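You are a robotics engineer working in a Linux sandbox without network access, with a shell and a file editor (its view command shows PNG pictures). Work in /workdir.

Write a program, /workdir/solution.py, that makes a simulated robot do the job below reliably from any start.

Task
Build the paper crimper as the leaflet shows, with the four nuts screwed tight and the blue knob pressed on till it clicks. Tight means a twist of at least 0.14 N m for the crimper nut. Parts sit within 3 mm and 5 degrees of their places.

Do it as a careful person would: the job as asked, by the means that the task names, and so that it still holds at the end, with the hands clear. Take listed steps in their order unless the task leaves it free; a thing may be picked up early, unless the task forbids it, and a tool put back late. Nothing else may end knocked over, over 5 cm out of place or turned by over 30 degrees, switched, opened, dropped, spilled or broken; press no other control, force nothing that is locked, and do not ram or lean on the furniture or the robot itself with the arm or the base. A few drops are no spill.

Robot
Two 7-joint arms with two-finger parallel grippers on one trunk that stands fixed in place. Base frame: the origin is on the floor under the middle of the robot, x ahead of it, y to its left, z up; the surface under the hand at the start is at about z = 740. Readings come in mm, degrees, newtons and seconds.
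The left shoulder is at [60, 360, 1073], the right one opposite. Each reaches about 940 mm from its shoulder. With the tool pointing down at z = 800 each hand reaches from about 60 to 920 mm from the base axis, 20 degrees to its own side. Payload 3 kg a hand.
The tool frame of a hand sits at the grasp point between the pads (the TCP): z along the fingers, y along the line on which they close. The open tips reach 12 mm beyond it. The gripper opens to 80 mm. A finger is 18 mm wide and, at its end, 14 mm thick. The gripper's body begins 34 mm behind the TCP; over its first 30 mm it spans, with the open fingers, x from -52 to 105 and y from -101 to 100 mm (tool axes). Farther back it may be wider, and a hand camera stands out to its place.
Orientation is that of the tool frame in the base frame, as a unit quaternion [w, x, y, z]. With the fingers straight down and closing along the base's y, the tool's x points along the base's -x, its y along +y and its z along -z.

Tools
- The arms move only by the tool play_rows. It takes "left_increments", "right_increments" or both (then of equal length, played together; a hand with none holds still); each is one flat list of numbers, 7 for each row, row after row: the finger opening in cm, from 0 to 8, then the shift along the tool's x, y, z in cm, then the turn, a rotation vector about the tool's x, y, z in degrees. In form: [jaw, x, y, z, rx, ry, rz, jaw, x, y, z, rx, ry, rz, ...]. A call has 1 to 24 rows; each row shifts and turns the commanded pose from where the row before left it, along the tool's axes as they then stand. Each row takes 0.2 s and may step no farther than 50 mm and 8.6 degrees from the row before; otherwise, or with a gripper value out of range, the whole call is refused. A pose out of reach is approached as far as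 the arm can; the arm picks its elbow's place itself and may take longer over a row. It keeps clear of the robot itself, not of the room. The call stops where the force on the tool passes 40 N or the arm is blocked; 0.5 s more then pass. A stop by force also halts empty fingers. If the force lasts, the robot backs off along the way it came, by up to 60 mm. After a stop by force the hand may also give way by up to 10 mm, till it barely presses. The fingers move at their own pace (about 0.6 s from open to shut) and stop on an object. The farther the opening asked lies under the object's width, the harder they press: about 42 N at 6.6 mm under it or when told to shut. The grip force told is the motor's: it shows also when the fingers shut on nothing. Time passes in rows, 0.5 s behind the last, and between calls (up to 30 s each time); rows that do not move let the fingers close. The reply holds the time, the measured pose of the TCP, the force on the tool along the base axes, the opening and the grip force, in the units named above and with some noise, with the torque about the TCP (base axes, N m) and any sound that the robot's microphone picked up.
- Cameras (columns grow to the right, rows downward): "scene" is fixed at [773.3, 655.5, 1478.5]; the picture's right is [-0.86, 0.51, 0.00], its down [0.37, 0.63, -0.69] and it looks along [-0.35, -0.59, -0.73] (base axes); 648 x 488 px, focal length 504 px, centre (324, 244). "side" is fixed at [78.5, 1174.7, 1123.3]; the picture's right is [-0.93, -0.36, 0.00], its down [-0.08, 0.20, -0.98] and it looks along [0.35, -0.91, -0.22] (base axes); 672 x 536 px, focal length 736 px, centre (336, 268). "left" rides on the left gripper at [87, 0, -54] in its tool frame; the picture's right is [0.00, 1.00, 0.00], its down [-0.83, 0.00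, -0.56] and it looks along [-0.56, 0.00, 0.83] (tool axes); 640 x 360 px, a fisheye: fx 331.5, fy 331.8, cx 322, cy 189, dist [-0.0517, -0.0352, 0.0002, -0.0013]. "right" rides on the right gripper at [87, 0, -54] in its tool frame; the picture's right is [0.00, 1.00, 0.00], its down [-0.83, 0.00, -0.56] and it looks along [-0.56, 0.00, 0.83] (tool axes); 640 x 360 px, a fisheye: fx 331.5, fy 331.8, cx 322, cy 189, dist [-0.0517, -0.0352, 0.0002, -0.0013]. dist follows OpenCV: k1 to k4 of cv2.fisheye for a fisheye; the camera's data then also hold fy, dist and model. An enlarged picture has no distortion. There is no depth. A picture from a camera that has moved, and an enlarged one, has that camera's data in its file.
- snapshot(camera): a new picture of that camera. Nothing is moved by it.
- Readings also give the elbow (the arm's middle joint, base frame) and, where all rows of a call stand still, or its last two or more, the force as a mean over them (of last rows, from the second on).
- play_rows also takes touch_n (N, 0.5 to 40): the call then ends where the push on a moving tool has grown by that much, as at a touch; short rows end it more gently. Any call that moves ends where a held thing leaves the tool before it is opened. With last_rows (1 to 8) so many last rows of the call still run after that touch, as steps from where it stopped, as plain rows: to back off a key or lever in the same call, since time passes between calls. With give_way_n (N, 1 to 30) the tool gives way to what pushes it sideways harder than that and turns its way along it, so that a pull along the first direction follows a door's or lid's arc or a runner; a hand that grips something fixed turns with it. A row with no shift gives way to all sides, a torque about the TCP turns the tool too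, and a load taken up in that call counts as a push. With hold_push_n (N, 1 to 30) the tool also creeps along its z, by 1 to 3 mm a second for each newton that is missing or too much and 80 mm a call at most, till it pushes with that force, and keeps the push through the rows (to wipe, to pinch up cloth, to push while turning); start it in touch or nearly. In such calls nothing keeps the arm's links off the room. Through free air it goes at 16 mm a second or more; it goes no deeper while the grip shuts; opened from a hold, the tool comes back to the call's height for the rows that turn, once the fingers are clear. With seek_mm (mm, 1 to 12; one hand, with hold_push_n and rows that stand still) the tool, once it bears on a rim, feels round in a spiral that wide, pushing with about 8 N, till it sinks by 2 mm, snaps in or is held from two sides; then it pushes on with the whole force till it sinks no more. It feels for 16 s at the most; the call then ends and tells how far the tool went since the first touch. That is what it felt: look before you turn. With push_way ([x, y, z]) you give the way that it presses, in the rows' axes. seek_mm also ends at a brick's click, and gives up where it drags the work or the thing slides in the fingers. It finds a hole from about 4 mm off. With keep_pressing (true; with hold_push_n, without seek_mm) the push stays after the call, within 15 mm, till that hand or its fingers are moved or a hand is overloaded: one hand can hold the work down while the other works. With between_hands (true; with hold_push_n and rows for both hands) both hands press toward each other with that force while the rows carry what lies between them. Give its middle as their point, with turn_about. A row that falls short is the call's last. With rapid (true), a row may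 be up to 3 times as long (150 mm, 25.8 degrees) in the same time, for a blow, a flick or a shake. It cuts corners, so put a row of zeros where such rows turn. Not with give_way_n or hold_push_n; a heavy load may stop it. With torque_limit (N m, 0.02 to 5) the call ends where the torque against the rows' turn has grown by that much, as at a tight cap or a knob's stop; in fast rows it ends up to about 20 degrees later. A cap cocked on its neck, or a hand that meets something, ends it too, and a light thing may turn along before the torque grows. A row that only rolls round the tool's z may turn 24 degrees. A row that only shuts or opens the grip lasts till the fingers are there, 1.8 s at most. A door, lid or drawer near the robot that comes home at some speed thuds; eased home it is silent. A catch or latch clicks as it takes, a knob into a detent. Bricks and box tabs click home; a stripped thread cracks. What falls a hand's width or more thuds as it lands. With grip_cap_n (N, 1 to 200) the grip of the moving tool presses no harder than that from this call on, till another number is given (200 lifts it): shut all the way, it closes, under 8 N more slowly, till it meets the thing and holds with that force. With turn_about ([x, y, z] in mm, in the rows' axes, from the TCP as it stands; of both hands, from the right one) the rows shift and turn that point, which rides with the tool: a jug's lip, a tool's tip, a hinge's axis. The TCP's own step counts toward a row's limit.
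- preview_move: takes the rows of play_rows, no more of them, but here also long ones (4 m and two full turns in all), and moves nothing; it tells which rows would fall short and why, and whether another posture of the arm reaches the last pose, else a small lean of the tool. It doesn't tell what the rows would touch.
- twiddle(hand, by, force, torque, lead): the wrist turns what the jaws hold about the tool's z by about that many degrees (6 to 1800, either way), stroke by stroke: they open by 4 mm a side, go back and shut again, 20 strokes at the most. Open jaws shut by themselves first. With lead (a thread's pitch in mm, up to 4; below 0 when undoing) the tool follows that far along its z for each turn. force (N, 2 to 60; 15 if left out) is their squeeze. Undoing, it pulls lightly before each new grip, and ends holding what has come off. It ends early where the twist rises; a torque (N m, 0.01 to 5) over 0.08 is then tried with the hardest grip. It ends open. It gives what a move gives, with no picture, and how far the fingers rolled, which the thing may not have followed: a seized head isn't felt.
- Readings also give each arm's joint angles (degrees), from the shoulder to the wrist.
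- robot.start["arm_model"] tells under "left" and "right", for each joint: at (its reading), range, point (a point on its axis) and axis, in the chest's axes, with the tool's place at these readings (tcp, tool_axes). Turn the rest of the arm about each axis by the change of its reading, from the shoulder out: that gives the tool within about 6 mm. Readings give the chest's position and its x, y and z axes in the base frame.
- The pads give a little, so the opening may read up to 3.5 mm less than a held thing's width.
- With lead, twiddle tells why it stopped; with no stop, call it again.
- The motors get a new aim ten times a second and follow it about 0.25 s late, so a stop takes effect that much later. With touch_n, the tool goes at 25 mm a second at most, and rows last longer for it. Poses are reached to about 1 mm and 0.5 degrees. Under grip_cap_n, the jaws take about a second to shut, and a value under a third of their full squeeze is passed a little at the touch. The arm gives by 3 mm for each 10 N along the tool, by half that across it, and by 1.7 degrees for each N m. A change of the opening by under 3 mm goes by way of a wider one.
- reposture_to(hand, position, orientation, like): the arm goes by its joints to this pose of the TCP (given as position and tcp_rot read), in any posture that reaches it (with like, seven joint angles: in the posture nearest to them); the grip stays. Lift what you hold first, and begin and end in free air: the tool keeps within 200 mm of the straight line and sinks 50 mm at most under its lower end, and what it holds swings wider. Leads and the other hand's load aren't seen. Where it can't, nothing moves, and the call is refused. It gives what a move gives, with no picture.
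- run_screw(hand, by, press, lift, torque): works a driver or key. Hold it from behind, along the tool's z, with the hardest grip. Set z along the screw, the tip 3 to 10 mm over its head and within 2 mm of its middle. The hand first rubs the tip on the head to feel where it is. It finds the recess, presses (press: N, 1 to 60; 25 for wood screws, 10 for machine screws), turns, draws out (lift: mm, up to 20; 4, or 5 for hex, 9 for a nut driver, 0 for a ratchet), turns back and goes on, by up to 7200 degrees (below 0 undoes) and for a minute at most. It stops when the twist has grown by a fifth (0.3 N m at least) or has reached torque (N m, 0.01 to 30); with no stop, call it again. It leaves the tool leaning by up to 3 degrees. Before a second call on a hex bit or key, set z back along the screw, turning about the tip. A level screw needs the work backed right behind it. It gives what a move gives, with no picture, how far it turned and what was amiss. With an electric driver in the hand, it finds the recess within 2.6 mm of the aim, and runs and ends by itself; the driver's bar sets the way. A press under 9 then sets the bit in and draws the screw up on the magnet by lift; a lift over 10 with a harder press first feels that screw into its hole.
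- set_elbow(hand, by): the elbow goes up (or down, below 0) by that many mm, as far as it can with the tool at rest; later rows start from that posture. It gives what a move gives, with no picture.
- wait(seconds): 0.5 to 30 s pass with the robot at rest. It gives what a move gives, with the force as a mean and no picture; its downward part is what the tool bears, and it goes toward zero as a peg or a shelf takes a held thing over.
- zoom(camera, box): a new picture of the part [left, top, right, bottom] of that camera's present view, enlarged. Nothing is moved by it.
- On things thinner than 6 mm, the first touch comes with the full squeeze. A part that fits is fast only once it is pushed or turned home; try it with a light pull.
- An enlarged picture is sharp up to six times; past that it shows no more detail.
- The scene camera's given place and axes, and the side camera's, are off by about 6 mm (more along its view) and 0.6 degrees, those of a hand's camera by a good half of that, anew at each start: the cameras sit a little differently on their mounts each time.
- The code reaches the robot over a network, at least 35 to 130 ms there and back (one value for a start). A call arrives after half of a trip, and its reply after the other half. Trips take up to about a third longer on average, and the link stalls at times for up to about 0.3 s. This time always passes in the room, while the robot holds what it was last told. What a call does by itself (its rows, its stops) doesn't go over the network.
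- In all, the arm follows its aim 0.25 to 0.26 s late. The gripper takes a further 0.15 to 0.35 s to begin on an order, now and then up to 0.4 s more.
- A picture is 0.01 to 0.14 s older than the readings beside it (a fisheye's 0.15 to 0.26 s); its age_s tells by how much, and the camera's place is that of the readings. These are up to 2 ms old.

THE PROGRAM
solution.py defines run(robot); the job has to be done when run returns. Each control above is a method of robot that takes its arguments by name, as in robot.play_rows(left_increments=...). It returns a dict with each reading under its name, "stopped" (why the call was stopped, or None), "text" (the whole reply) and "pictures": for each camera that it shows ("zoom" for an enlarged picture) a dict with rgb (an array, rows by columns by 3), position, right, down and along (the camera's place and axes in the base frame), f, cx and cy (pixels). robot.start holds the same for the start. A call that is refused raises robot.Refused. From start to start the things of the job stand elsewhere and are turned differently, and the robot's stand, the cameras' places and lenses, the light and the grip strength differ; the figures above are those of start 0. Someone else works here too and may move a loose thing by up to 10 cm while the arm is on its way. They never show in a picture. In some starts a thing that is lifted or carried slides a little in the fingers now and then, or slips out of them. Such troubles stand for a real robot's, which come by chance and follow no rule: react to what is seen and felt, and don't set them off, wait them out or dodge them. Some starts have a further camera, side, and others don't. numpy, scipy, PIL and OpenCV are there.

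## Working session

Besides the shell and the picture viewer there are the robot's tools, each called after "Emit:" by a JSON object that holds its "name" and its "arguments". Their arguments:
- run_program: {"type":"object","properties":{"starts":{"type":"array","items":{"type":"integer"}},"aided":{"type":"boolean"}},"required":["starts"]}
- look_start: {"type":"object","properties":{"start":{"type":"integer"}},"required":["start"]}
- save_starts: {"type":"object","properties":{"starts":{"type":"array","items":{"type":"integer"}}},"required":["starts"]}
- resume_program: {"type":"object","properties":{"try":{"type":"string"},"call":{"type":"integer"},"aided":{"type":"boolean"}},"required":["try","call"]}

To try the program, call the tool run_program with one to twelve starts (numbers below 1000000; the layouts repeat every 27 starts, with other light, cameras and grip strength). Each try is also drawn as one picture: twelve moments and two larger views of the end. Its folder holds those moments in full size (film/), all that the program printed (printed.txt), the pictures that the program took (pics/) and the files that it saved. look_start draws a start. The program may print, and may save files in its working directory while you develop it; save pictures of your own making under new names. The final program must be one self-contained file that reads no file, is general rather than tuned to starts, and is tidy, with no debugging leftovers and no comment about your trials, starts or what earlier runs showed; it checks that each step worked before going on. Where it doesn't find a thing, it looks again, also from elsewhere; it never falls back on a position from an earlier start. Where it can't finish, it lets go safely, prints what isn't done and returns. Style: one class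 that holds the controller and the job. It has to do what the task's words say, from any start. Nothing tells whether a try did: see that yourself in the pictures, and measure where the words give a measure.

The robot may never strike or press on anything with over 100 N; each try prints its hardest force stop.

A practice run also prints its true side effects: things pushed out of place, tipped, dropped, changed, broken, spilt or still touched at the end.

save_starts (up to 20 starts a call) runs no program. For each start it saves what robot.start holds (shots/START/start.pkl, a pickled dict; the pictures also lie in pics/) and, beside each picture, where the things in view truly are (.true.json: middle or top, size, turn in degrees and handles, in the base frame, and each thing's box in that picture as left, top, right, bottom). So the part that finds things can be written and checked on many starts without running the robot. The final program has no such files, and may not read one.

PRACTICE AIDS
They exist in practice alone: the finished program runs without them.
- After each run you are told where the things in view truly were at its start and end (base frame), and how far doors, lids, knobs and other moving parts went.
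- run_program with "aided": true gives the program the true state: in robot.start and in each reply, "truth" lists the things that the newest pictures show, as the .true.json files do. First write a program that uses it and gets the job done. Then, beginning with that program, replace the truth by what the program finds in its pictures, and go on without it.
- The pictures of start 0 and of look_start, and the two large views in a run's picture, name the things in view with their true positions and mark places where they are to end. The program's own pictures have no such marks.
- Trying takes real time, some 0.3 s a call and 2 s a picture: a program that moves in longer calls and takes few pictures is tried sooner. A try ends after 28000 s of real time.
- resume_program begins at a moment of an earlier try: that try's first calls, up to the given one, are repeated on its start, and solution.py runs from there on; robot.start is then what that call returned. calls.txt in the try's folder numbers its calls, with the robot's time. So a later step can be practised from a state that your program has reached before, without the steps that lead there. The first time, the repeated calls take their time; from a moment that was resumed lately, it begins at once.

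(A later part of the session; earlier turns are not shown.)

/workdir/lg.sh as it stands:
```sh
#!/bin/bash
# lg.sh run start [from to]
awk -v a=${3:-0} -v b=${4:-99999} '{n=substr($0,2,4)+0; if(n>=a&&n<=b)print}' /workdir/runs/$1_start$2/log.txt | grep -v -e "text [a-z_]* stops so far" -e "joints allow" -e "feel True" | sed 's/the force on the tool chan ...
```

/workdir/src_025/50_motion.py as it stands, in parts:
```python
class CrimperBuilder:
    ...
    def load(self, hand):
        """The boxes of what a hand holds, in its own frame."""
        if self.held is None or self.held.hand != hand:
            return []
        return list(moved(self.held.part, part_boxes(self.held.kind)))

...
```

Emit:
{"name": "run_program", "arguments": {"starts": [126,116,30,32,37,39,42,21,27,33,34,41], "aided": true}}

```text
start 126: the program ran to its end; ended at 1943 s after 1610 calls; force stops 0; side effects: none; picture: runs/025_start126/film.png
truly, at the start (base frame, mm): lower bearing middle [394.0, 133.0, 761.0], turned -98.0 degrees; lower bearing middle [522.0, 377.0, 748.0], turned 47.0 degrees; drive roller middle [388.0, -278.0, 768.0], turned -177.0 degrees; middle bearing middle [602.0, 11.0, 762.0], turned 40.0 degrees; middle bearing middle [638.0, 241.0, 762.0], turned 171.0 degrees; top roller middle [458.0, -265.0, 768.0], turned -179.0 degrees; bearing cap middle [373.0, 260.0, 757.0], turned 119.0 degrees; bearing cap middle [314.0, -26.0, 748.0], turned 47.0 degrees; crimper nut middle [413.0, 27.0, 756.0], turned 92.0 degrees; crimper nut middle [507.0, 190.0, 756.0], turned -37.0 degrees; crimper nut middle [444.0, 238.0, 756.0], turned 126.0 degrees; crimper nut middle [703.0, 216.0, 747.0], turned 113.0 degrees; winding knob middle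 [478.0, 95.0, 764.0], turned 141.0 degrees; paper crimper leaflet middle [758.0, -30.0, 873.0], turned -90.0 degrees; crimper base middle [498.0, -30.0, 798.0], turned -90.0 degrees; paper crimper board middle [498.0, -30.0, 755.0], turned -90.0 degrees
truly, at the end (base frame, mm): lower bearing middle [498.0, -92.0, 775.0], turned 90.0 degrees; lower bearing middle [497.0, 33.0, 775.0], turned 90.0 degrees; drive roller middle [498.0, -43.0, 787.0], turned -180.0 degrees; middle bearing middle [497.0, -92.0, 800.0], turned -90.0 degrees; middle bearing middle [497.0, 31.0, 800.0], turned -90.0 degrees; top roller middle [497.0, -31.0, 814.0], turned -177.0 degrees; bearing cap middle [497.0, -93.0, 822.0], turned 90.0 degrees; bearing cap middle [497.0, 32.0, 822.0], turned 90.0 degrees; crimper nut middle [477.0, -41.0, 773.0], turned -94.0 degrees; crimper nut middle [507.0, 190.0, 756.0], turned -37.0 degrees; crimper nut middle [444.0, 238.0, 756.0], turned 126.0 degrees; crimper nut middle [703.0, 216.0, 747.0], turned 113.0 degrees; winding knob middle [625.0, 179.0, 766.0], turned -158.0 degrees; crimper base middle [498.0, -30.0, 798.0], turned -90.0 degrees; paper crimper board middle [498.0, -30.0, 755.0], turned -90.0 degrees; paper crimper leaflet middle [758.0, -30.0, 873.0], turned -90.0 degrees
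FAILED nut 
recovered {'nut': 2, 'knob': 2}

start 116: the program ran to its end; ended at 1726 s after 1617 calls; force stops 0; side effects: crimper knob on the floor; picture: runs/025_start116/film.png
truly, at the start (base frame, mm): lower bearing middle [539.0, 336.0, 761.0], turned -105.0 degrees; lower bearing middle [515.0, 39.0, 761.0], turned -58.0 degrees; drive roller middle [538.0, -278.0, 768.0], turned -177.0 degrees; middle bearing middle [638.0, 321.0, 762.0], turned 158.0 degrees; middle bearing middle [767.0, 387.0, 753.0], turned 45.0 degrees; top roller middle [608.0, -265.0, 768.0], turned -179.0 degrees; bearing cap middle [515.0, 215.0, 757.0], turned 71.0 degrees; bearing cap middle [785.0, 91.0, 757.0], turned -179.0 degrees; crimper nut middle [516.0, 425.0, 747.0], turned 172.0 degrees; crimper nut middle [556.0, 112.0, 756.0], turned 168.0 degrees; crimper nut middle [654.0, 127.0, 756.0], turned -60.0 degrees; crimper nut middle [801.0, 255.0, 756.0], turned -171.0 degrees; winding knob middle [686.0, -288.0, 764.0], turned 140.0 degrees; crimper base middle [648.0, -30.0, 798.0], turned -90.0 degrees; paper crimper board middle [648.0, -30.0, 755.0], turned -90.0 degrees; paper crimper leaflet middle [908.0, -30.0, 873.0], turned -90.0 degrees
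truly, at the end (base frame, mm): lower bearing middle [648.0, 33.0, 775.0], turned -90.0 degrees; lower bearing middle [648.0, -92.0, 775.0], turned -90.0 degrees; drive roller middle [648.0, -44.0, 787.0], turned -177.0 degrees; middle bearing middle [648.0, 32.0, 800.0], turned -90.0 degrees; middle bearing middle [648.0, -92.0, 800.0], turned 90.0 degrees; top roller middle [648.0, -30.0, 814.0], turned -180.0 degrees; bearing cap middle [649.0, -91.0, 822.0], turned 90.0 degrees; bearing cap middle [648.0, 33.0, 822.0], turned 90.0 degrees; crimper nut middle [516.0, 425.0, 747.0], turned 172.0 degrees; crimper nut middle [556.0, 112.0, 756.0], turned 168.0 degrees; crimper nut middle [743.0, -241.0, 759.0], turned -34.0 degrees; crimper nut middle [801.0, 255.0, 756.0], turned -171.0 degrees; winding knob middle [268.0, -503.0, 15.0], turned -7.0 degrees; crimper base middle [648.0, -30.0, 798.0], turned -90.0 degrees; paper crimper board middle [648.0, -30.0, 755.0], turned -90.0 degrees; paper crimper leaflet middle [908.0, -30.0, 873.0], turned -90.0 degrees
FAILED knob 
recovered {'nut': 5, 'knob': 0}

start 30: the program ran to its end; ended at 1642 s after 1457 calls; force stops 0; side effects: none; picture: runs/025_start30/film.png
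truly, at the start (base frame, mm): lower bearing middle [358.0, 397.0, 752.0], turned -32.0 degrees; lower bearing middle [563.0, 60.0, 761.0], turned 142.0 degrees; drive roller middle [338.0, -278.0, 768.0], turned -177.0 degrees; middle bearing middle [256.0, 158.0, 748.0], turned 33.0 degrees; middle bearing middle [499.0, 343.0, 761.0], turned 178.0 degrees; top roller middle [408.0, -265.0, 768.0], turned -179.0 degrees; bearing cap middle [445.0, 413.0, 748.0], turned -21.0 degrees; bearing cap middle [456.0, 206.0, 757.0], turned -127.0 degrees; crimper nut middle [602.0, 336.0, 756.0], turned 74.0 degrees; crimper nut middle [326.0, 46.0, 756.0], turned 79.0 degrees; crimper nut middle [569.0, 210.0, 756.0], turned 135.0 degrees; crimper nut middle [341.0, 113.0, 756.0], turned -24.0 degrees; winding knob middle [568.0, -108.0, 764.0], turned -116.0 degrees; crimper base middle [448.0, -30.0, 798.0], turned -90.0 degrees; paper crimper board middle [448.0, -30.0, 755.0], turned -90.0 degrees; paper crimper leaflet middle [716.0, -33.0, 873.0], turned -89.0 degrees
truly, at the end (base frame, mm): lower bearing middle [448.0, -92.0, 775.0], turned 90.0 degrees; lower bearing middle [448.0, 32.0, 775.0], turned 90.0 degrees; drive roller middle [448.0, -44.0, 787.0], turned -1.0 degrees; middle bearing middle [448.0, -92.0, 800.0], turned 90.0 degrees; middle bearing middle [448.0, 33.0, 800.0], turned -90.0 degrees; top roller middle [448.0, -30.0, 814.0], turned -178.0 degrees; bearing cap middle [448.0, -92.0, 822.0], turned -90.0 degrees; bearing cap middle [448.0, 31.0, 822.0], turned -90.0 degrees; crimper nut middle [350.0, 11.0, 759.0], turned 17.0 degrees; crimper nut middle [326.0, 46.0, 756.0], turned 79.0 degrees; crimper nut middle [569.0, 210.0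, 756.0], turned 135.0 degrees; crimper nut middle [341.0, 113.0, 756.0], turned -24.0 degrees; winding knob middle [575.0, -33.0, 769.0], turned 91.0 degrees; paper crimper leaflet middle [717.0, -33.0, 873.0], turned -89.0 degrees; crimper base middle [448.0, -30.0, 798.0], turned -90.0 degrees; paper crimper board middle [448.0, -30.0, 755.0], turned -90.0 degrees
recovered {'nut': 4, 'knob': 4}

start 32: the program ran to its end; ended at 1925 s after 1632 calls; force stops 1, the hardest at 40 N; side effects: crimper knob on the floor; picture: runs/025_start32/film.png
truly, at the start (base frame, mm): lower bearing middle [375.0, 308.0, 752.0], turned -28.0 degrees; lower bearing middle [594.0, 326.0, 748.0], turned 106.0 degrees; drive roller middle [438.0, -328.0, 768.0], turned -178.0 degrees; middle bearing middle [408.0, 7.0, 762.0], turned 148.0 degrees; middle bearing middle [591.0, 141.0, 762.0], turned -51.0 degrees; top roller middle [508.0, -315.0, 768.0], turned -179.0 degrees; bearing cap middle [556.0, 55.0, 757.0], turned 111.0 degrees; bearing cap middle [495.0, 358.0, 748.0], turned 53.0 degrees; crimper nut middle [509.0, 193.0, 756.0], turned 101.0 degrees; crimper nut middle [689.0, 272.0, 756.0], turned 164.0 degrees; crimper nut middle [452.0, 219.0, 756.0], turned 75.0 degrees; crimper nut middle [673.0, 175.0, 756.0], turned 96.0 degrees; winding knob middle [432.0, -175.0, 764.0], turned -49.0 degrees; paper crimper leaflet middle [815.0, -41.0, 873.0], turned -90.0 degrees; crimper base middle [548.0, -80.0, 798.0], turned -90.0 degrees; paper crimper board middle [548.0, -80.0, 755.0], turned -90.0 degrees
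truly, at the end (base frame, mm): lower bearing middle [548.0, -143.0, 775.0], turned -90.0 degrees; lower bearing middle [548.0, -18.0, 775.0], turned -90.0 degrees; drive roller middle [548.0, -93.0, 787.0], turned -178.0 degrees; middle bearing middle [548.0, -142.0, 800.0], turned 90.0 degrees; middle bearing middle [548.0, -18.0, 800.0], turned 90.0 degrees; top roller middle [548.0, -79.0, 814.0], turned 178.0 degrees; bearing cap middle [548.0, -17.0, 822.0], turned 90.0 degrees; bearing cap middle [548.0, -142.0, 822.0], turned 90.0 degrees; crimper nut middle [629.0, -78.0, 759.0], turned -164.0 degrees; crimper nut middle [689.0, 272.0, 756.0], turned 164.0 degrees; crimper nut middle [452.0, 219.0, 756.0], turned 75.0 degrees; crimper nut middle [673.0, 175.0, 756.0], turned 96.0 degrees; winding knob middle [-148.0, -661.0, 15.0], turned 148.0 degrees; crimper base middle [548.0, -80.0, 798.0], turned -90.0 degrees; paper crimper board middle [548.0, -80.0, 755.0], turned -90.0 degrees; paper crimper leaflet middle [815.0, -41.0, 873.0], turned -90.0 degrees
FAILED knob 
recovered {'nut': 6, 'knob': 4}

start 37: the program ran to its end; ended at 1849 s after 1821 calls; force stops 0; side effects: none; picture: runs/025_start37/film.png
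truly, at the start (base frame, mm): lower bearing middle [305.0, 282.0, 761.0], turned -43.0 degrees; lower bearing middle [350.0, 393.0, 752.0], turned 85.0 degrees; drive roller middle [338.0, -278.0, 768.0], turned -177.0 degrees; middle bearing middle [631.0, 252.0, 748.0], turned -159.0 degrees; middle bearing middle [504.0, 120.0, 762.0], turned 73.0 degrees; top roller middle [408.0, -265.0, 768.0], turned -179.0 degrees; bearing cap middle [310.0, 29.0, 757.0], turned -32.0 degrees; bearing cap middle [435.0, 360.0, 754.0], turned -140.0 degrees; crimper nut middle [422.0, 95.0, 756.0], turned 90.0 degrees; crimper nut middle [582.0, 371.0, 747.0], turned 51.0 degrees; crimper nut middle [362.0, -80.0, 756.0], turned 165.0 degrees; crimper nut middle [569.0, 17.0, 756.0], turned 157.0 degrees; winding knob middle [570.0, -90.0, 764.0], turned 4.0 degrees; paper crimper leaflet middle [713.0, -62.0, 873.0], turned -89.0 degrees; crimper base middle [448.0, -30.0, 798.0], turned -90.0 degrees; paper crimper board middle [448.0, -30.0, 755.0], turned -90.0 degrees
truly, at the end (base frame, mm): lower bearing middle [448.0, 32.0, 775.0], turned 90.0 degrees; lower bearing middle [448.0, -92.0, 775.0], turned -90.0 degrees; drive roller middle [448.0, -42.0, 787.0], turned -178.0 degrees; middle bearing middle [447.0, 32.0, 800.0], turned 90.0 degrees; middle bearing middle [447.0, -92.0, 800.0], turned 90.0 degrees; top roller middle [447.0, -29.0, 814.0], turned 178.0 degrees; bearing cap middle [447.0, -91.0, 822.0], turned -90.0 degrees; bearing cap middle [447.0, 32.0, 822.0], turned -90.0 degrees; crimper nut middle [422.0, 95.0, 756.0], turned 90.0 degrees; crimper nut middle [582.0, 371.0, 747.0], turned 51.0 degrees; crimper nut middle [362.0, -80.0, 756.0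], turned 165.0 degrees; crimper nut middle [473.0, -92.0, 844.0], turned -159.0 degrees; winding knob middle [616.0, -174.0, 768.0], turned 54.0 degrees; crimper base middle [448.0, -30.0, 798.0], turned -90.0 degrees; paper crimper board middle [448.0, -30.0, 755.0], turned -90.0 degrees; paper crimper leaflet middle [714.0, -62.0, 873.0], turned -89.0 degrees
FAILED knob 
FAILED nut 
recovered {'nut': 1, 'knob': 0}

start 39: the program ran to its end; ended at 1752 s after 1443 calls; force stops 0; side effects: crimper nut on the floor; picture: runs/025_start39/film.png
truly, at the start (base frame, mm): lower bearing middle [311.0, 286.0, 761.0], turned -112.0 degrees; lower bearing middle [312.0, 385.0, 752.0], turned 139.0 degrees; drive roller middle [338.0, -278.0, 768.0], turned -177.0 degrees; middle bearing middle [622.0, 301.0, 760.0], turned -56.0 degrees; middle bearing middle [407.0, 135.0, 762.0], turned -97.0 degrees; top roller middle [408.0, -265.0, 768.0], turned -179.0 degrees; bearing cap middle [270.0, 171.0, 748.0], turned 14.0 degrees; bearing cap middle [296.0, 50.0, 757.0], turned -4.0 degrees; crimper nut middle [548.0, -24.0, 756.0], turned -177.0 degrees; crimper nut middle [503.0, 211.0, 756.0], turned 142.0 degrees; crimper nut middle [684.0, 246.0, 747.0], turned -46.0 degrees; crimper nut middle [397.0, 422.0, 747.0], turned 93.0 degrees; winding knob middle [502.0, -285.0, 764.0], turned 16.0 degrees; paper crimper leaflet middle [708.0, -30.0, 873.0], turned -90.0 degrees; crimper base middle [448.0, -30.0, 798.0], turned -90.0 degrees; paper crimper board middle [448.0, -30.0, 755.0], turned -90.0 degrees
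truly, at the end (base frame, mm): lower bearing middle [447.0, 33.0, 775.0], turned -90.0 degrees; lower bearing middle [449.0, -91.0, 775.0], turned -90.0 degrees; drive roller middle [448.0, -42.0, 787.0], turned -178.0 degrees; middle bearing middle [447.0, 32.0, 800.0], turned -90.0 degrees; middle bearing middle [448.0, -92.0, 800.0], turned 90.0 degrees; top roller middle [448.0, -30.0, 814.0], turned 180.0 degrees; bearing cap middle [448.0, 32.0, 822.0], turned -90.0 degrees; bearing cap middle [448.0, -93.0, 822.0], turned -90.0 degrees; crimper nut middle [551.0, -22.0, 756.0], turned -163.0 degrees; crimper nut middle [348.0, 232.0, 7.0], turned 27.0 degrees; crimper nut middle [684.0, 246.0, 747.0], turned -46.0 degrees; crimper nut middle [397.0, 422.0, 747.0], turned 93.0 degrees; winding knob middle [552.0, -22.0, 779.0], turned 126.0 degrees; crimper base middle [448.0, -30.0, 798.0], turned -90.0 degrees; paper crimper board middle [448.0, -30.0, 755.0], turned -90.0 degrees; paper crimper leaflet middle [708.0, -30.0, 873.0], turned -90.0 degrees
recovered {'nut': 5, 'knob': 5}

start 42: the program ran to its end; ended at 1777 s after 1529 calls; force stops 0; side effects: none; picture: runs/025_start42/film.png
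truly, at the start (base frame, mm): lower bearing middle [263.0, 16.0, 752.0], turned 177.0 degrees; lower bearing middle [599.0, 327.0, 761.0], turned -40.0 degrees; drive roller middle [338.0, -278.0, 768.0], turned -177.0 degrees; middle bearing middle [445.0, 201.0, 762.0], turned 149.0 degrees; middle bearing middle [255.0, 290.0, 748.0], turned 116.0 degrees; top roller middle [408.0, -265.0, 768.0], turned -178.0 degrees; bearing cap middle [584.0, 141.0, 757.0], turned 2.0 degrees; bearing cap middle [462.0, 389.0, 748.0], turned 140.0 degrees; crimper nut middle [537.0, 370.0, 747.0], turned -52.0 degrees; crimper nut middle [328.0, 99.0, 756.0], turned -112.0 degrees; crimper nut middle [357.0, 400.0, 747.0], turned 129.0 degrees; crimper nut middle [535.0, -11.0, 756.0], turned -15.0 degrees; winding knob middle [562.0, -309.0, 764.0], turned -141.0 degrees; paper crimper leaflet middle [715.0, -22.0, 873.0], turned -89.0 degrees; crimper base middle [448.0, -30.0, 798.0], turned -90.0 degrees; paper crimper board middle [448.0, -30.0, 755.0], turned -90.0 degrees
truly, at the end (base frame, mm): lower bearing middle [448.0, -92.0, 775.0], turned 90.0 degrees; lower bearing middle [448.0, 32.0, 775.0], turned 90.0 degrees; drive roller middle [448.0, -43.0, 787.0], turned -180.0 degrees; middle bearing middle [447.0, -92.0, 800.0], turned 90.0 degrees; middle bearing middle [448.0, 32.0, 800.0], turned 90.0 degrees; top roller middle [447.0, -29.0, 814.0], turned 0.0 degrees; bearing cap middle [448.0, 33.0, 822.0], turned -90.0 degrees; bearing cap middle [447.0, -93.0, 822.0], turned 90.0 degrees; crimper nut middle [537.0, 370.0, 747.0], turned -52.0 degrees; crimper nut middle [328.0, 99.0, 756.0], turned -112.0 degrees; crimper nut middle [357.0, 400.0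, 747.0], turned 129.0 degrees; crimper nut middle [531.0, -122.0, 756.0], turned 127.0 degrees; winding knob middle [595.0, -117.0, 769.0], turned 143.0 degrees; crimper base middle [448.0, -30.0, 798.0], turned -90.0 degrees; paper crimper board middle [448.0, -30.0, 755.0], turned -90.0 degrees; paper crimper leaflet middle [715.0, -22.0, 873.0], turned -89.0 degrees
FAILED knob 
recovered {'nut': 5, 'knob': 2}

start 21: the program ran to its end; ended at 876 s after 862 calls; force stops 0; side effects: crimper middle on the floor; picture: runs/025_start21/film.png
truly, at the start (base frame, mm): lower bearing middle [511.0, 134.0, 761.0], turned -8.0 degrees; lower bearing middle [475.0, 39.0, 761.0], turned 115.0 degrees; drive roller middle [338.0, -328.0, 768.0], turned -177.0 degrees; middle bearing middle [249.0, 209.0, 748.0], turned -8.0 degrees; middle bearing middle [564.0, 102.0, 762.0], turned -14.0 degrees; top roller middle [408.0, -315.0, 768.0], turned -179.0 degrees; bearing cap middle [396.0, 158.0, 757.0], turned 100.0 degrees; bearing cap middle [497.0, 336.0, 748.0], turned 119.0 degrees; crimper nut middle [360.0, -9.0, 756.0], turned -61.0 degrees; crimper nut middle [566.0, 220.0, 756.0], turned 25.0 degrees; crimper nut middle [542.0, 2.0, 756.0], turned -180.0 degrees; crimper nut middle [521.0, -191.0, 756.0], turned 85.0 degrees; winding knob middle [574.0, -239.0, 764.0], turned 172.0 degrees; paper crimper leaflet middle [708.0, -80.0, 873.0], turned -90.0 degrees; crimper base middle [448.0, -80.0, 798.0], turned -90.0 degrees; paper crimper board middle [448.0, -80.0, 755.0], turned -90.0 degrees
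truly, at the end (base frame, mm): lower bearing middle [449.0, -141.0, 775.0], turned -90.0 degrees; lower bearing middle [448.0, -18.0, 775.0], turned 90.0 degrees; drive roller middle [449.0, -93.0, 787.0], turned -172.0 degrees; middle bearing middle [186.0, 212.0, 8.0], turned 138.0 degrees; middle bearing middle [447.0, -17.0, 800.0], turned -90.0 degrees; top roller middle [408.0, -315.0, 768.0], turned -179.0 degrees; bearing cap middle [396.0, 158.0, 757.0], turned 100.0 degrees; bearing cap middle [497.0, 336.0, 748.0], turned 119.0 degrees; crimper nut middle [360.0, -9.0, 756.0], turned -61.0 degrees; crimper nut middle [566.0, 220.0, 756.0], turned 25.0 degrees; crimper nut middle [542.0, 2.0, 756.0], turned -180.0 degrees; crimper nut middle [521.0, -191.0, 756.0], turned 85.0 degrees; winding knob middle [574.0, -239.0, 764.0], turned 172.0 degrees; paper crimper leaflet middle [708.0, -80.0, 873.0], turned -90.0 degrees; crimper base middle [448.0, -80.0, 798.0], turned -90.0 degrees; paper crimper board middle [448.0, -80.0, 755.0], turned -90.0 degrees
dev stop

start 27: the program ran to its end; ended at 1842 s after 1692 calls; force stops 0; side effects: crimper knob on the floor; picture: runs/025_start27/film.png
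truly, at the start (base frame, mm): lower bearing middle [434.0, 193.0, 761.0], turned 70.0 degrees; lower bearing middle [582.0, 190.0, 761.0], turned 96.0 degrees; drive roller middle [438.0, -328.0, 768.0], turned -177.0 degrees; middle bearing middle [436.0, -31.0, 762.0], turned -120.0 degrees; middle bearing middle [365.0, 261.0, 753.0], turned 177.0 degrees; top roller middle [508.0, -315.0, 768.0], turned -179.0 degrees; bearing cap middle [427.0, 81.0, 757.0], turned 93.0 degrees; bearing cap middle [727.0, 335.0, 748.0], turned 130.0 degrees; crimper nut middle [658.0, 211.0, 756.0], turned -2.0 degrees; crimper nut middle [427.0, 311.0, 750.0], turned 7.0 degrees; crimper nut middle [549.0, 46.0, 756.0], turned -175.0 degrees; crimper nut middle [410.0, -94.0, 756.0], turned 179.0 degrees; winding knob middle [637.0, -202.0, 764.0], turned -59.0 degrees; crimper base middle [548.0, -80.0, 798.0], turned -90.0 degrees; paper crimper board middle [548.0, -80.0, 755.0], turned -90.0 degrees; paper crimper leaflet middle [810.0, -68.0, 873.0], turned -90.0 degrees
truly, at the end (base frame, mm): lower bearing middle [548.0, -142.0, 775.0], turned -90.0 degrees; lower bearing middle [548.0, -18.0, 775.0], turned 90.0 degrees; drive roller middle [548.0, -93.0, 787.0], turned -178.0 degrees; middle bearing middle [548.0, -142.0, 800.0], turned 90.0 degrees; middle bearing middle [548.0, -19.0, 800.0], turned 90.0 degrees; top roller middle [548.0, -80.0, 814.0], turned -180.0 degrees; bearing cap middle [548.0, -142.0, 822.0], turned -90.0 degrees; bearing cap middle [547.0, -19.0, 822.0], turned 90.0 degrees; crimper nut middle [658.0, 211.0, 756.0], turned -2.0 degrees; crimper nut middle [427.0, 311.0, 750.0], turned 7.0 degrees; crimper nut middle [582.0,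 -60.0, 773.0], turned 145.0 degrees; crimper nut middle [410.0, -94.0, 756.0], turned 179.0 degrees; winding knob middle [214.0, 134.0, 17.0], turned -74.0 degrees; crimper base middle [548.0, -80.0, 798.0], turned -90.0 degrees; paper crimper board middle [548.0, -80.0, 755.0], turned -90.0 degrees; paper crimper leaflet middle [810.0, -68.0, 873.0], turned -90.0 degrees
FAILED knob 
FAILED nut 
recovered {'nut': 3, 'knob': 1}

start 33: the program ran to its end; ended at 1788 s after 1688 calls; force stops 0; side effects: none; picture: runs/025_start33/film.png
truly, at the start (base frame, mm): lower bearing middle [677.0, 199.0, 759.0], turned 49.0 degrees; lower bearing middle [734.0, 12.0, 761.0], turned 10.0 degrees; drive roller middle [488.0, -428.0, 768.0], turned -178.0 degrees; middle bearing middle [566.0, 171.0, 762.0], turned -41.0 degrees; middle bearing middle [501.0, -94.0, 762.0], turned 92.0 degrees; top roller middle [558.0, -415.0, 768.0], turned -179.0 degrees; bearing cap middle [705.0, -73.0, 757.0], turned -105.0 degrees; bearing cap middle [508.0, -10.0, 757.0], turned -90.0 degrees; crimper nut middle [507.0, 170.0, 756.0], turned 13.0 degrees; crimper nut middle [636.0, 84.0, 756.0], turned 116.0 degrees; crimper nut middle [414.0, -109.0, 747.0], turned 102.0 degrees; crimper nut middle [502.0, 234.0, 747.0], turned 51.0 degrees; winding knob middle [485.0, -250.0, 764.0], turned 99.0 degrees; crimper base middle [598.0, -180.0, 798.0], turned -90.0 degrees; paper crimper board middle [598.0, -180.0, 755.0], turned -90.0 degrees; paper crimper leaflet middle [866.0, -217.0, 873.0], turned -90.0 degrees
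truly, at the end (base frame, mm): lower bearing middle [598.0, -118.0, 775.0], turned 90.0 degrees; lower bearing middle [599.0, -242.0, 775.0], turned -91.0 degrees; drive roller middle [599.0, -193.0, 787.0], turned -178.0 degrees; middle bearing middle [599.0, -118.0, 800.0], turned 90.0 degrees; middle bearing middle [599.0, -243.0, 800.0], turned 90.0 degrees; top roller middle [598.0, -180.0, 814.0], turned 178.0 degrees; bearing cap middle [598.0, -119.0, 822.0], turned -90.0 degrees; bearing cap middle [599.0, -242.0, 822.0], turned -90.0 degrees; crimper nut middle [507.0, 170.0, 756.0], turned 13.0 degrees; crimper nut middle [773.0, -147.0, 747.0], turned 84.0 degrees; crimper nut middle [414.0, -109.0, 747.0], turned 102.0 degrees; crimper nut middle [502.0, 234.0, 747.0], turned 51.0 degrees; winding knob middle [797.0, -403.0, 755.0], turned 28.0 degrees; crimper base middle [598.0, -180.0, 798.0], turned -90.0 degrees; paper crimper board middle [598.0, -180.0, 755.0], turned -90.0 degrees; paper crimper leaflet middle [894.0, -200.0, 873.0], turned -83.0 degrees
FAILED knob 
FAILED nut 
recovered {'nut': 2, 'knob': 0}

start 34: the program ran to its end; ended at 1650 s after 1457 calls; force stops 0; side effects: none; picture: runs/025_start34/film.png
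truly, at the start (base frame, mm): lower bearing middle [445.0, 127.0, 761.0], turned -61.0 degrees; lower bearing middle [317.0, -106.0, 761.0], turned 64.0 degrees; drive roller middle [338.0, -278.0, 768.0], turned -177.0 degrees; middle bearing middle [384.0, 257.0, 762.0], turned -77.0 degrees; middle bearing middle [309.0, 178.0, 762.0], turned 23.0 degrees; top roller middle [408.0, -265.0, 768.0], turned -178.0 degrees; bearing cap middle [314.0, 10.0, 757.0], turned -109.0 degrees; bearing cap middle [537.0, 67.0, 757.0], turned -153.0 degrees; crimper nut middle [514.0, 413.0, 747.0], turned 83.0 degrees; crimper nut middle [266.0, 87.0, 747.0], turned -103.0 degrees; crimper nut middle [382.0, 349.0, 750.0], turned -122.0 degrees; crimper nut middle [466.0, -150.0, 756.0], turned 99.0 degrees; winding knob middle [557.0, -17.0, 764.0], turned 166.0 degrees; paper crimper leaflet middle [716.0, -50.0, 873.0], turned -88.0 degrees; crimper base middle [448.0, -30.0, 798.0], turned -90.0 degrees; paper crimper board middle [448.0, -30.0, 755.0], turned -90.0 degrees
truly, at the end (base frame, mm): lower bearing middle [447.0, -92.0, 775.0], turned -90.0 degrees; lower bearing middle [447.0, 32.0, 775.0], turned 90.0 degrees; drive roller middle [448.0, -44.0, 787.0], turned -177.0 degrees; middle bearing middle [447.0, -92.0, 800.0], turned -90.0 degrees; middle bearing middle [447.0, 32.0, 800.0], turned 90.0 degrees; top roller middle [447.0, -30.0, 814.0], turned -180.0 degrees; bearing cap middle [447.0, -91.0, 822.0], turned 90.0 degrees; bearing cap middle [447.0, 33.0, 822.0], turned -90.0 degrees; crimper nut middle [514.0, 413.0, 747.0], turned 83.0 degrees; crimper nut middle [266.0, 87.0, 747.0], turned -103.0 degrees; crimper nut middle [382.0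, 349.0, 750.0], turned -122.0 degrees; crimper nut middle [390.0, -114.0, 756.0], turned -48.0 degrees; winding knob middle [560.0, -20.0, 764.0], turned -97.0 degrees; crimper base middle [448.0, -30.0, 798.0], turned -90.0 degrees; paper crimper board middle [448.0, -30.0, 755.0], turned -90.0 degrees; paper crimper leaflet middle [716.0, -50.0, 873.0], turned -88.0 degrees
recovered {'nut': 4, 'knob': 5}

start 41: the program ran to its end; ended at 1697 s after 1512 calls; force stops 0; side effects: none; picture: runs/025_start41/film.png
truly, at the start (base frame, mm): lower bearing middle [409.0, 112.0, 761.0], turned 27.0 degrees; lower bearing middle [563.0, -64.0, 761.0], turned -112.0 degrees; drive roller middle [338.0, -278.0, 768.0], turned -177.0 degrees; middle bearing middle [280.0, 93.0, 761.0], turned -62.0 degrees; middle bearing middle [299.0, 305.0, 762.0], turned 75.0 degrees; top roller middle [408.0, -265.0, 768.0], turned -179.0 degrees; bearing cap middle [297.0, 25.0, 757.0], turned -124.0 degrees; bearing cap middle [454.0, 363.0, 748.0], turned 73.0 degrees; crimper nut middle [542.0, 229.0, 756.0], turned -148.0 degrees; crimper nut middle [307.0, 417.0, 747.0], turned 114.0 degrees; crimper nut middle [267.0, 160.0, 747.0], turned 77.0 degrees; crimper nut middle [585.0, 85.0, 756.0], turned -8.0 degrees; winding knob middle [559.0, -261.0, 764.0], turned 164.0 degrees; paper crimper leaflet middle [716.0, -2.0, 873.0], turned -90.0 degrees; yellow baby t-shirt middle [890.0, 328.0, 771.0]; crimper base middle [448.0, -30.0, 798.0], turned -90.0 degrees
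truly, at the end (base frame, mm): lower bearing middle [448.0, 32.0, 775.0], turned 90.0 degrees; lower bearing middle [447.0, -92.0, 775.0], turned -90.0 degrees; drive roller middle [447.0, -43.0, 787.0], turned -1.0 degrees; middle bearing middle [448.0, 32.0, 800.0], turned -90.0 degrees; middle bearing middle [448.0, -92.0, 800.0], turned -90.0 degrees; top roller middle [448.0, -30.0, 814.0], turned -179.0 degrees; bearing cap middle [448.0, -91.0, 822.0], turned 90.0 degrees; bearing cap middle [447.0, 33.0, 822.0], turned 90.0 degrees; crimper nut middle [471.0, -25.0, 773.0], turned -33.0 degrees; crimper nut middle [307.0, 417.0, 747.0], turned 114.0 degrees; crimper nut middle [267.0, 160.0, 747.0], turned 77.0 degrees; crimper nut middle [585.0, 85.0, 756.0], turned -8.0 degrees; winding knob middle [539.0, -266.0, 769.0], turned -66.0 degrees; crimper base middle [448.0, -30.0, 798.0], turned -90.0 degrees; paper crimper board middle [448.0, -30.0, 755.0], turned -90.0 degrees; paper crimper leaflet middle [716.0, -2.0, 873.0], turned -90.0 degrees
FAILED nut 
recovered {'nut': 0, 'knob': 2}
```

```bash
cd /workdir; ./lg.sh 025 21 | awk '/STEP fill middle/{c++} c>=2' | cut -c1-210 | head -30
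```

```text
[ 319 322.4] STEP fill middle bearing cpu 21 wall 513
[ 330 330.4] lying score 0.65 off 3.4
[ 330 330.4] inspect middle bearing [247. 205.] sc 1.00 -> [249.2 209.4 748.9] head 125.9 lean 89.4 | err [0.2 0.4 0.9] tyaw -8.0 ttilt 90
[ 334 334.9] choose right w 70 cost 0.98 pick [247.2 207.9 762.9 35.9 9.4 -12.4 0. ] place [ 448.1 -155.9 802.6 -89.9 75. 0.1 -0. ] seat 0.1s
[ 342 347.3] measure right middle bearing sc 0.80 d [-0. -0.1 -0.7] r [-0.3 -0.4 0.1] -> [249.2 209.3 748.3] head 126.0 lean 89.3 | err [0.2 0.3 0.3] tyaw -8.0 ttilt 90
[ 347 355.2] stopped: stopped in row 2 (right hand): the held thing left the tool; the comma at [248.5 207.8 776.7] F [0.7 1.3 0. ]
[ 348 356.0] SETBACK the middle bearing is not held as it should be 
[ 349 357.1] STEP fill middle bearing cpu 22 wall 552
[ 364 373.9] inspect middle bearing [247. 209.] sc 0.98 -> None
[ 364 373.9] survey
[ 388 399.7] surveyed base [448.2 -79.6 749. ] head 0.1 lean 0.0 | err [0.2 0.4 0. ] tyaw -90.0 ttilt 0 board [447.8 -79.6 749. ] leaflet [613.1 -79.1 740. ]
[ 388 399.7] sightings knob 583,-243 0.99; 583,-251 0.98
[ 388 399.7] sightings top roller 411,-319 0.78; 411,-319 0.74; 411,-295 0.47
[ 388 399.7] sightings nut 539,5 1.00; 359,-11 1.00; 519,-191 1.00; 539,1 1.00; 567,221 0.99; 519,-183 0.98; 523,-183 0.51
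[ 388 399.7] sightings bearing cap 491,341 0.93; 395,157 0.92; 495,329 0.91; 495,341 0.89; 399,161 0.54
[ 388 399.7] sightings middle bearing 
[ 388 399.7] look round
[ 423 437.2] sightings knob 583,-243 0.99; 583,-251 0.98; 583,-243 0.96; 587,-247 0.91; 567,-235 0.36
[ 423 437.2] sightings top roller 411,-319 0.78; 415,-331 0.76; 411,-319 0.74; 411,-327 0.72; 411,-303 0.65; 415,-295 0.56; 411,-295 0.47; 611,13 0.36; 259,217 0.31
[ 423 437.2] sightings nut 359,-11 1.00; 539,1 1.00; 539,5 1.00; 519,-191 1.00; 539,1 1.00; 519,-191 0.99; 519,-191 0.99; 543,1 0.99; 543,1 0.99; 567,221 0.99; 519,-183 0.98; 519,-191 0.95; 543,5 0.72
[ 423 437.2] sightings bearing cap 395,157 1.00; 395,153 0.98; 395,153 0.96; 491,341 0.93; 395,157 0.92; 495,329 0.91; 495,341 0.89; 399,145 0.84; 399,161 0.54
[ 423 437.2] sightings middle bearing 539,1 0.43; 515,-187 0.43; 499,-191 0.42; 535,5 0.42; 515,-175 0.41; 543,1 0.41; 543,1 0.41; 543,1 0.40; 543,1 0.38; 523,5 0.38; 499,-191 0.36; 355,-11 0.35; 555,
[ 434 443.6] inspect middle bearing [539. 1.] sc 0.43 -> None
[ 448 457.5] inspect middle bearing [ 519. -183.] sc 0.45 -> None
[ 461 469.0] inspect middle bearing [559. 209.] sc 0.40 -> None
[ 461 469.0] survey
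[ 486 496.8] surveyed base [447.8 -79.4 749. ] head 0.1 lean 0.0 | err [-0.2 0.6 0. ] tyaw -90.0 ttilt 0 board [447.6 -79.7 749. ] leaflet [612.4 -79.9 740. ]
[ 486 496.8] sightings knob 579,-247 1.00; 579,-235 0.97; 583,-235 0.92
[ 486 496.8] sightings top roller 411,-311 0.86; 411,-327 0.64
[ 486 496.8] sightings nut 359,-7 1.00; 519,-191 1.00; 563,221 0.99; 523,-191 0.98; 567,221 0.96; 515,-179 0.82
```

```bash
cd /workdir; for s in 126 116 30 32 37 39 42 27 33 34 41; do echo "== $s: $(./lg.sh 025 $s | grep -e DROPPED -e RECOVERED -e ROUGH -e DRAG -e FAILED -e SETBACK -e 'look round' | sed 's/^\[ *\([0-9]*\) *[0-9.]*\] */\1 /; s/DROPPED \([a-z]*\) \([a-z]*\).*/D:\1:\2/; s/RECOVERED.*/ok/; s/SETBACK /!/; s/ *$//' | sed 's/^[0-9]* ok/ok/; s/^[0-9]* look round/lr/' | cut -c1-44 | tr '\n' ',')"; done
```

```text
== 126: ok,549 D:nut:base,ok,588 D:knob:base,ok,630 D:nut:base,ok,766 D:knob:base,787 !a finger met something beside the nut,813 DRAG True,841 !a finger met something beside the nut,852 !there is no room for the right hand,ok,959 D:nut:post,ok,995 D:knob:leaf,1004 DRAG False,1020 DRAG False,lr,lr,1157 DRAG False,lr,lr,1310 !no nut was found,1325 DRAG False,1341 DRAG False,lr,lr,1480 DRAG False,lr,lr,1610 FAILED nut,
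== 116: 394 !the left hand was stopped on its way: s,485 !the bearing cap is not held as it shoul,ok,623 D:nut:base,ok,658 D:knob:base,ok,717 D:nut:base,lr,lr,864 !no knob was found,lr,lr,1012 !no knob was found,lr,lr,1153 !no knob was found,lr,lr,1322 !no knob was found,1322 FAILED knob,ok,1360 D:nut:post,ok,1429 D:nut:base,ok,1497 D:nut:base,ok,1617 D:nut:base,
== 30: 422 !the bearing cap is no longer where it w,ok,539 D:nut:base,ok,574 D:knob:base,ok,674 D:nut:base,ok,762 D:knob:leaf,782 ROUGH,ok,848 D:nut:leaf,900 DRAG True,953 DRAG True,970 DRAG True,987 DRAG True,987 !no knob can be taken up,1027 DRAG True,1049 DRAG True,1067 DRAG True,1085 DRAG True,1085 !no knob can be taken up,ok,1158 D:knob:base,ok,1213 D:nut:leaf,ok,1283 D:knob:leaf,ok,1383 D:nut:post,1400 ROUGH,ok,1457 D:knob:leaf,
== 32: 498 !the nut is no longer where it was,531 !the nut is not held as it should be,ok,561 D:nut:post,ok,597 D:knob:leaf,ok,717 !the right hand did not get where it was,ok,770 D:nut:base,782 ROUGH,794 !the right hand was stopped on its way: ,837 ROUGH,ok,896 D:knob:base,ok,933 D:nut:post,ok,1032 D:knob:leaf,ok,1107 D:nut:base,1145 ROUGH,ok,1200 D:knob:leaf,ok,1270 D:nut:base,ok,1346 D:knob:base,ok,1382 D:nut:base,lr,lr,1521 !no knob was found,lr,lr,1632 FAILED knob,
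== 37: ok,532 D:nut:leaf,ok,570 D:knob:leaf,ok,606 D:nut:post,626 DRAG True,lr,715 DRAG True,744 DRAG True,754 DRAG False,754 !no knob can be taken up,lr,822 DRAG True,lr,901 DRAG True,lr,985 DRAG True,1034 DRAG True,1034 !no knob can be taken up,lr,1125 DRAG True,lr,1209 DRAG True,lr,1282 DRAG False,lr,lr,1428 !no knob was found,1475 DRAG True,1501 DRAG True,1528 DRAG True,1538 DRAG False,1538 !no knob can be taken up,1538 FAILED knob,lr,lr,1821 FAILED nut,
== 39: ok,530 D:nut:post,ok,564 D:knob:base,ok,662 D:nut:leaf,ok,739 D:knob:leaf,753 ROUGH,ok,804 D:nut:base,ok,837 D:knob:leaf,937 !the nut is not held as it should be,ok,978 D:nut:post,993 ROUGH,ok,1057 D:knob:leaf,ok,1170 D:nut:post,1208 ROUGH,ok,1269 D:knob:base,ok,1367 D:nut:post,ok,1443 D:knob:base,
== 42: ok,606 D:nut:post,ok,640 D:knob:base,ok,697 D:nut:base,ok,806 D:knob:base,863 !a finger met something beside the nut,887 !a finger met something beside the nut,908 DRAG True,ok,950 D:nut:base,977 !a finger met something beside the knob,991 ROUGH,ok,1049 D:knob:base,ok,1146 D:nut:base,1169 DRAG True,1180 !there is no room for the right hand,1191 !there is no room for the right hand,1201 !there is no room for the right hand,1249 DRAG True,1260 !there is no room for the right hand,1260 FAILED knob,ok,1365 D:nut:base,ok,1529 D:nut:base,
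== 27: ok,507 !the left hand was stopped on its way: s,ok,612 D:nut:post,ok,650 D:knob:base,ok,722 D:nut:base,749 DRAG True,776 DRAG True,ok,817 D:knob:base,ok,886 D:nut:base,lr,lr,1058 !no knob was found,lr,lr,1190 !no knob was found,lr,lr,1324 !no knob was found,lr,lr,1486 !no knob was found,1486 FAILED knob,1501 !there is no room for the right hand,lr,lr,1636 !there is no room for the right hand,lr,1692 FAILED nut,
== 33: ok,487 D:nut:post,ok,523 D:knob:leaf,ok,588 D:nut:base,637 DRAG True,676 DRAG True,693 DRAG True,712 DRAG True,712 !no knob can be taken up,735 DRAG True,755 DRAG True,767 ROUGH,779 !the knob is not held as it should be,791 DRAG False,801 DRAG False,811 DRAG False,821 DRAG False,821 !no knob can be taken up,lr,lr,983 !no knob was found,983 FAILED knob,ok,1055 D:nut:post,1100 DRAG False,lr,lr,1234 !no nut was found,1248 DRAG False,lr,lr,1378 !no nut was found,1392 DRAG False,lr,lr,1524 !no nut was found,1564 DRAG False,lr,lr,1688 !no nut was found,1688 FAILED nut,
== 34: ok,526 D:nut:post,ok,602 D:knob:leaf,ok,677 D:nut:leaf,694 DRAG True,719 !a finger met something beside the knob,743 DRAG True,ok,814 !the right hand was stopped on its way: ,ok,878 D:knob:base,896 DRAG True,909 ROUGH,ok,973 D:nut:base,ok,1037 D:knob:leaf,1056 DRAG True,1090 !the left hand was stopped on its way: ,1131 DRAG True,ok,1273 D:nut:post,ok,1307 D:knob:leaf,1321 ROUGH,ok,1382 D:nut:base,ok,1457 D:knob:base,
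== 41: 178 !the left hand was stopped on its way: s,234 !the lower bearing is not held as it sho,ok,596 D:nut:post,ok,631 D:knob:base,lr,lr,801 !no nut was found,lr,lr,964 !no nut was found,lr,lr,1137 !no nut was found,1203 DRAG False,lr,lr,1369 !no nut was found,1369 FAILED nut,ok,1443 D:knob:base,ok,1512 D:knob:base,
```

```bash
cd /workdir; cat > t_c.py <<'EOF'
import pickle,sys,numpy as np
np.set_printoptions(precision=1,suppress=True,linewidth=200)
f=open(f'runs/{sys.argv[1]}/calls.pkl','rb'); a,b=int(sys.argv[2]),int(sys.argv[3])
while True:
    try: n,name,k,r=pickle.load(f)
    except EOFError: break
    if a<=n<=b:
        h=[x for x in ('left','right') if x+'_increments' in k or k.get('hand')==x][0]
        print(n,r['t'],name[:4],h[0],np.array(r[h+'_position']),'F',np.array(r[h+'_force']),'gap',r[h+'_finger_gap'],r[h+'_grasp_force'],(r['stopped'] or '')[:150], r['text'].partition('heard')[2][:30])
EOF
python t_c.py 025_start21 343 349; echo; grep -h -B3 "held thing left" runs/02[0-5]*/log.txt | grep -e "left the tool" -e picked | cut -c1-150 | tail -40; echo; ./lg.sh 025 32 770 797 | cut -c1-200; python t_c.py 025_start32 788 796
```

```text
343 348.4 play r [248.7 207.5 799.2] F [ 0.4 -0.6  0.4] gap 80.0 0.1  
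344 350.2 play r [246.6 209.7 778.6] F [-0.9 -0.7 -0.3] gap 80.0 0.0  
345 351.7 play r [247.6 207.1 761.6] F [-0.4 -0.4  0. ] gap 80.0 0.1  
346 353.3 play r [247.7 207.1 761.7] F [ 0.1  0.3 -0.5] gap 69.4 20.3  
347 355.2 play r [248.5 207.8 776.7] F [0.7 1.3 0. ] gap 0.0 16.4 stopped in row 2 (right hand): the held thing left the tool; the commanded pose is now the measured one : thud
stopped in row 2 (right
348 356.0 play r [250.3 207.5 818. ] F [ 0.  -0.1  0.1] gap 0.0 16.6  
349 357.1 play r [250.3 207.7 818.2] F [-0.1  0.3 -1. ] gap 0.0 16.4  

[ 130  134.2]    stopped: stopped in row 6 (left hand): the held thing left the tool; the comman at [596.9 -68.2 900.7] F [ 0.9 -0.4 -0.4]
[ 130  134.2] SETBACK the left hand was stopped on its way: stopped in row 6 (left hand): the held thing left the tool; the commanded pose is now the 
[ 432  446.2]  picked gap 15.5
[ 433  449.2]    stopped: stopped in row 10 (left hand): the held thing left the tool; the comma at [664.8  48.1 899. ] F [-0.5 -0.1  1.2]
[ 433  449.2] SETBACK the left hand was stopped on its way: stopped in row 10 (left hand): the held thing left the tool; the commanded pose is now the
[ 132  155.3]  picked gap 15.3
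[ 134  160.8]    stopped: stopped in row 9 (left hand): the held thing left the tool; the comman at [599.3 -67.6 899.9] F [0.1 0.3 0.1]
[ 134  160.8] SETBACK the left hand was stopped on its way: stopped in row 9 (left hand): the held thing left the tool; the commanded pose is now the 
[ 163  194.0]    stopped: stopped in row 1 (right hand): the held thing left the tool; the comma at [422.9 178.4 813.7] F [0.3 0.3 1.4]
[ 279  336.3]  picked gap 69.3
[ 280  338.5]    stopped: stopped in row 7 (right hand): the held thing left the tool; the comma at [ 618.  -151.   902.5] F [-0.5 -1.9  0.9]
[ 280  338.5] SETBACK the right hand was stopped on its way: stopped in row 7 (right hand): the held thing left the tool; the commanded pose is now th
[ 980 1616.0]  picked gap 21.0
[ 981 1618.3]    stopped: stopped in row 8 (left hand): the held thing left the tool; the comman at [631.6 236.3 875.5] F [ 0.7 -0.5 -0.2]
[ 981 1618.3] SETBACK the left hand was stopped on its way: stopped in row 8 (left hand): the held thing left the tool; the commanded pose is now the 
[ 312  355.7]  picked gap 15.5
[ 313  358.9]    stopped: stopped in row 10 (right hand): the held thing left the tool; the comm at [436.9 171.3 901.4] F [ 0.4 -0.1 -0.8]
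[ 313  358.9] SETBACK the right hand was stopped on its way: stopped in row 10 (right hand): the held thing left the tool; the commanded pose is now t
[ 393  392.8]  picked gap 15.6
[ 394  394.8]    stopped: stopped in row 7 (left hand): the held thing left the tool; the comman at [605.5 111.4 903.8] F [ 0.4 -1.9 -2.2]
[ 394  394.8] SETBACK the left hand was stopped on its way: stopped in row 7 (left hand): the held thing left the tool; the commanded pose is now the 
[ 347  355.2]    stopped: stopped in row 2 (right hand): the held thing left the tool; the comma at [248.5 207.8 776.7] F [0.7 1.3 0. ]
[ 505  532.7]  picked gap 19.7
[ 507  535.0]    stopped: stopped in row 7 (left hand): the held thing left the tool; the comman at [560.8 -32.3 899.8] F [ 0.4 -0.4  0.6]
[ 507  535.0] SETBACK the left hand was stopped on its way: stopped in row 7 (left hand): the held thing left the tool; the commanded pose is now the 
[ 531  570.1]    stopped: stopped in row 1 (left hand): the held thing left the tool; the comman at [451.9 148.  823.8] F [-1.  -0.9 -0.9]
[ 793  903.0]  picked gap 30.9
[ 794  903.8]    stopped: stopped in row 1 (right hand): the held thing left the tool; the comma at [681.3 -14.1 824. ] F [-0.3 -0.5  0.4]
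[ 794  903.8] SETBACK the right hand was stopped on its way: stopped in row 1 (right hand): the held thing left the tool; the commanded pose is now th
[ 811  877.5]  picked gap 40.1
[ 814  881.0]    stopped: stopped in row 3 (right hand): the held thing left the tool; the comma at [477.7 239.7 843.3] F [ 0.2  0.  -0.8]
[ 814  881.0] SETBACK the right hand was stopped on its way: stopped in row 3 (right hand): the held thing left the tool; the commanded pose is now th
[1089 1196.2]  picked gap 20.9
[1090 1198.2]    stopped: stopped in row 7 (left hand): the held thing left the tool; the comman at [404.2  46.4 886.3] F [ 0.4  1.4 -0.9]
[1090 1198.2] SETBACK the left hand was stopped on its way: stopped in row 7 (left hand): the held thing left the tool; the commanded pose is now the 
[ 937 1111.1]    stopped: stopped in row 1 (right hand): the held thing left the tool; the comma at [333.7  94.5 820.3] F [-0.8 -0.3 -0.1]
[ 177  191.3]  picked gap 15.7
[ 178  193.8]    stopped: stopped in row 10 (left hand): the held thing left the tool; the comma at [529.2 -76.3 900.9] F [0.  0.4 0.3]
[ 178  193.8] SETBACK the left hand was stopped on its way: stopped in row 10 (left hand): the held thing left the tool; the commanded pose is now the
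[ 235  261.8]    stopped: stopped in row 3 (right hand): the held thing left the tool; the comma at [548.5 -69.4 833.2] F [-1.1 -0.5  0.1]

[ 770 879.8] DROPPED nut base [-63.9 -15. 123.3]
[ 770 879.8] STEP add_part knob cpu 52 wall 1333
[ 780 885.9] lying score 0.77 off 5.4
[ 780 885.9] inspect knob [691. -15.] sc 0.87 -> [681.6 -14.8 765.6] head 158.4 lean 54.9 | err [-0.4 0.2 -0.4] tyaw -99.0 ttilt 55
[ 780 885.9] choose none 0.0s
[ 782 885.9] choose right w 49 cost 1.47 pick [681.6 -14.8 765.6 -15. 0. 0. -0. ] place [433.1 79.7 765.9 135. -0. -0. 0. ] SPOT 0.1s
[ 782 885.9] ROUGH
[ 787 894.2] measure right knob sc 0.74 d [ 0. 0.3 -0. ] r [-0.2 -0.1 -0.2] -> [681.6 -14.5 765.5] head 158.2 lean 55.1 | err [-0.4 0.5 -0.5] tyaw -99.0 ttilt 55
[ 793 903.0] picked gap 30.9
[ 794 903.8] stopped: stopped in row 1 (right hand): the held thing left the tool; the comma at [681.3 -14.1 824. ] F [-0.3 -0.5 0.4]
[ 794 903.8] SETBACK the right hand was stopped on its way: stopped in row 1 (right hand): the held thing left the tool; the commanded pose is now the measured one 
[ 795 905.1] STEP add_part knob cpu 56 wall 1382
[ 795 905.1] survey
788 895.4 play r [681.1 -14.9 803.3] F [ 0.   0.2 -0.6] gap 58.0 0.2  
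789 897.3 play r [682.4 -14.5 781.2] F [ 0.6 -0.5  0. ] gap 58.0 0.0  
790 898.7 play r [680.1 -15.1 765.6] F [ 0.1 -0.3  0.3] gap 58.0 0.0  
791 900.8 play r [680.4 -15.1 766. ] F [-0.2 -0.2  0.2] gap 41.2 31.4  
792 901.9 play r [680.3 -14.7 780.2] F [-0.3 -0.1 -0.5] gap 41.2 30.6  
793 903.0 play r [681.3 -13.8 824. ] F [ 0.5  0.6 -0.6] gap 30.9 0.2  
794 903.8 play r [681.3 -14.1 824. ] F [-0.3 -0.5  0.4] gap 0.0 19.6 stopped in row 1 (right hand): the held thing left the tool; the commanded pose is now the measured one 
795 905.1 play r [681.2 -13.8 824.3] F [ 0.5  0.1 -0.8] gap 0.0 19.3  
796 907.3 play r [ 645.5 -258.4 1001.1] F [-0.1  1.1  1. ] gap 79.8 0.0  
```

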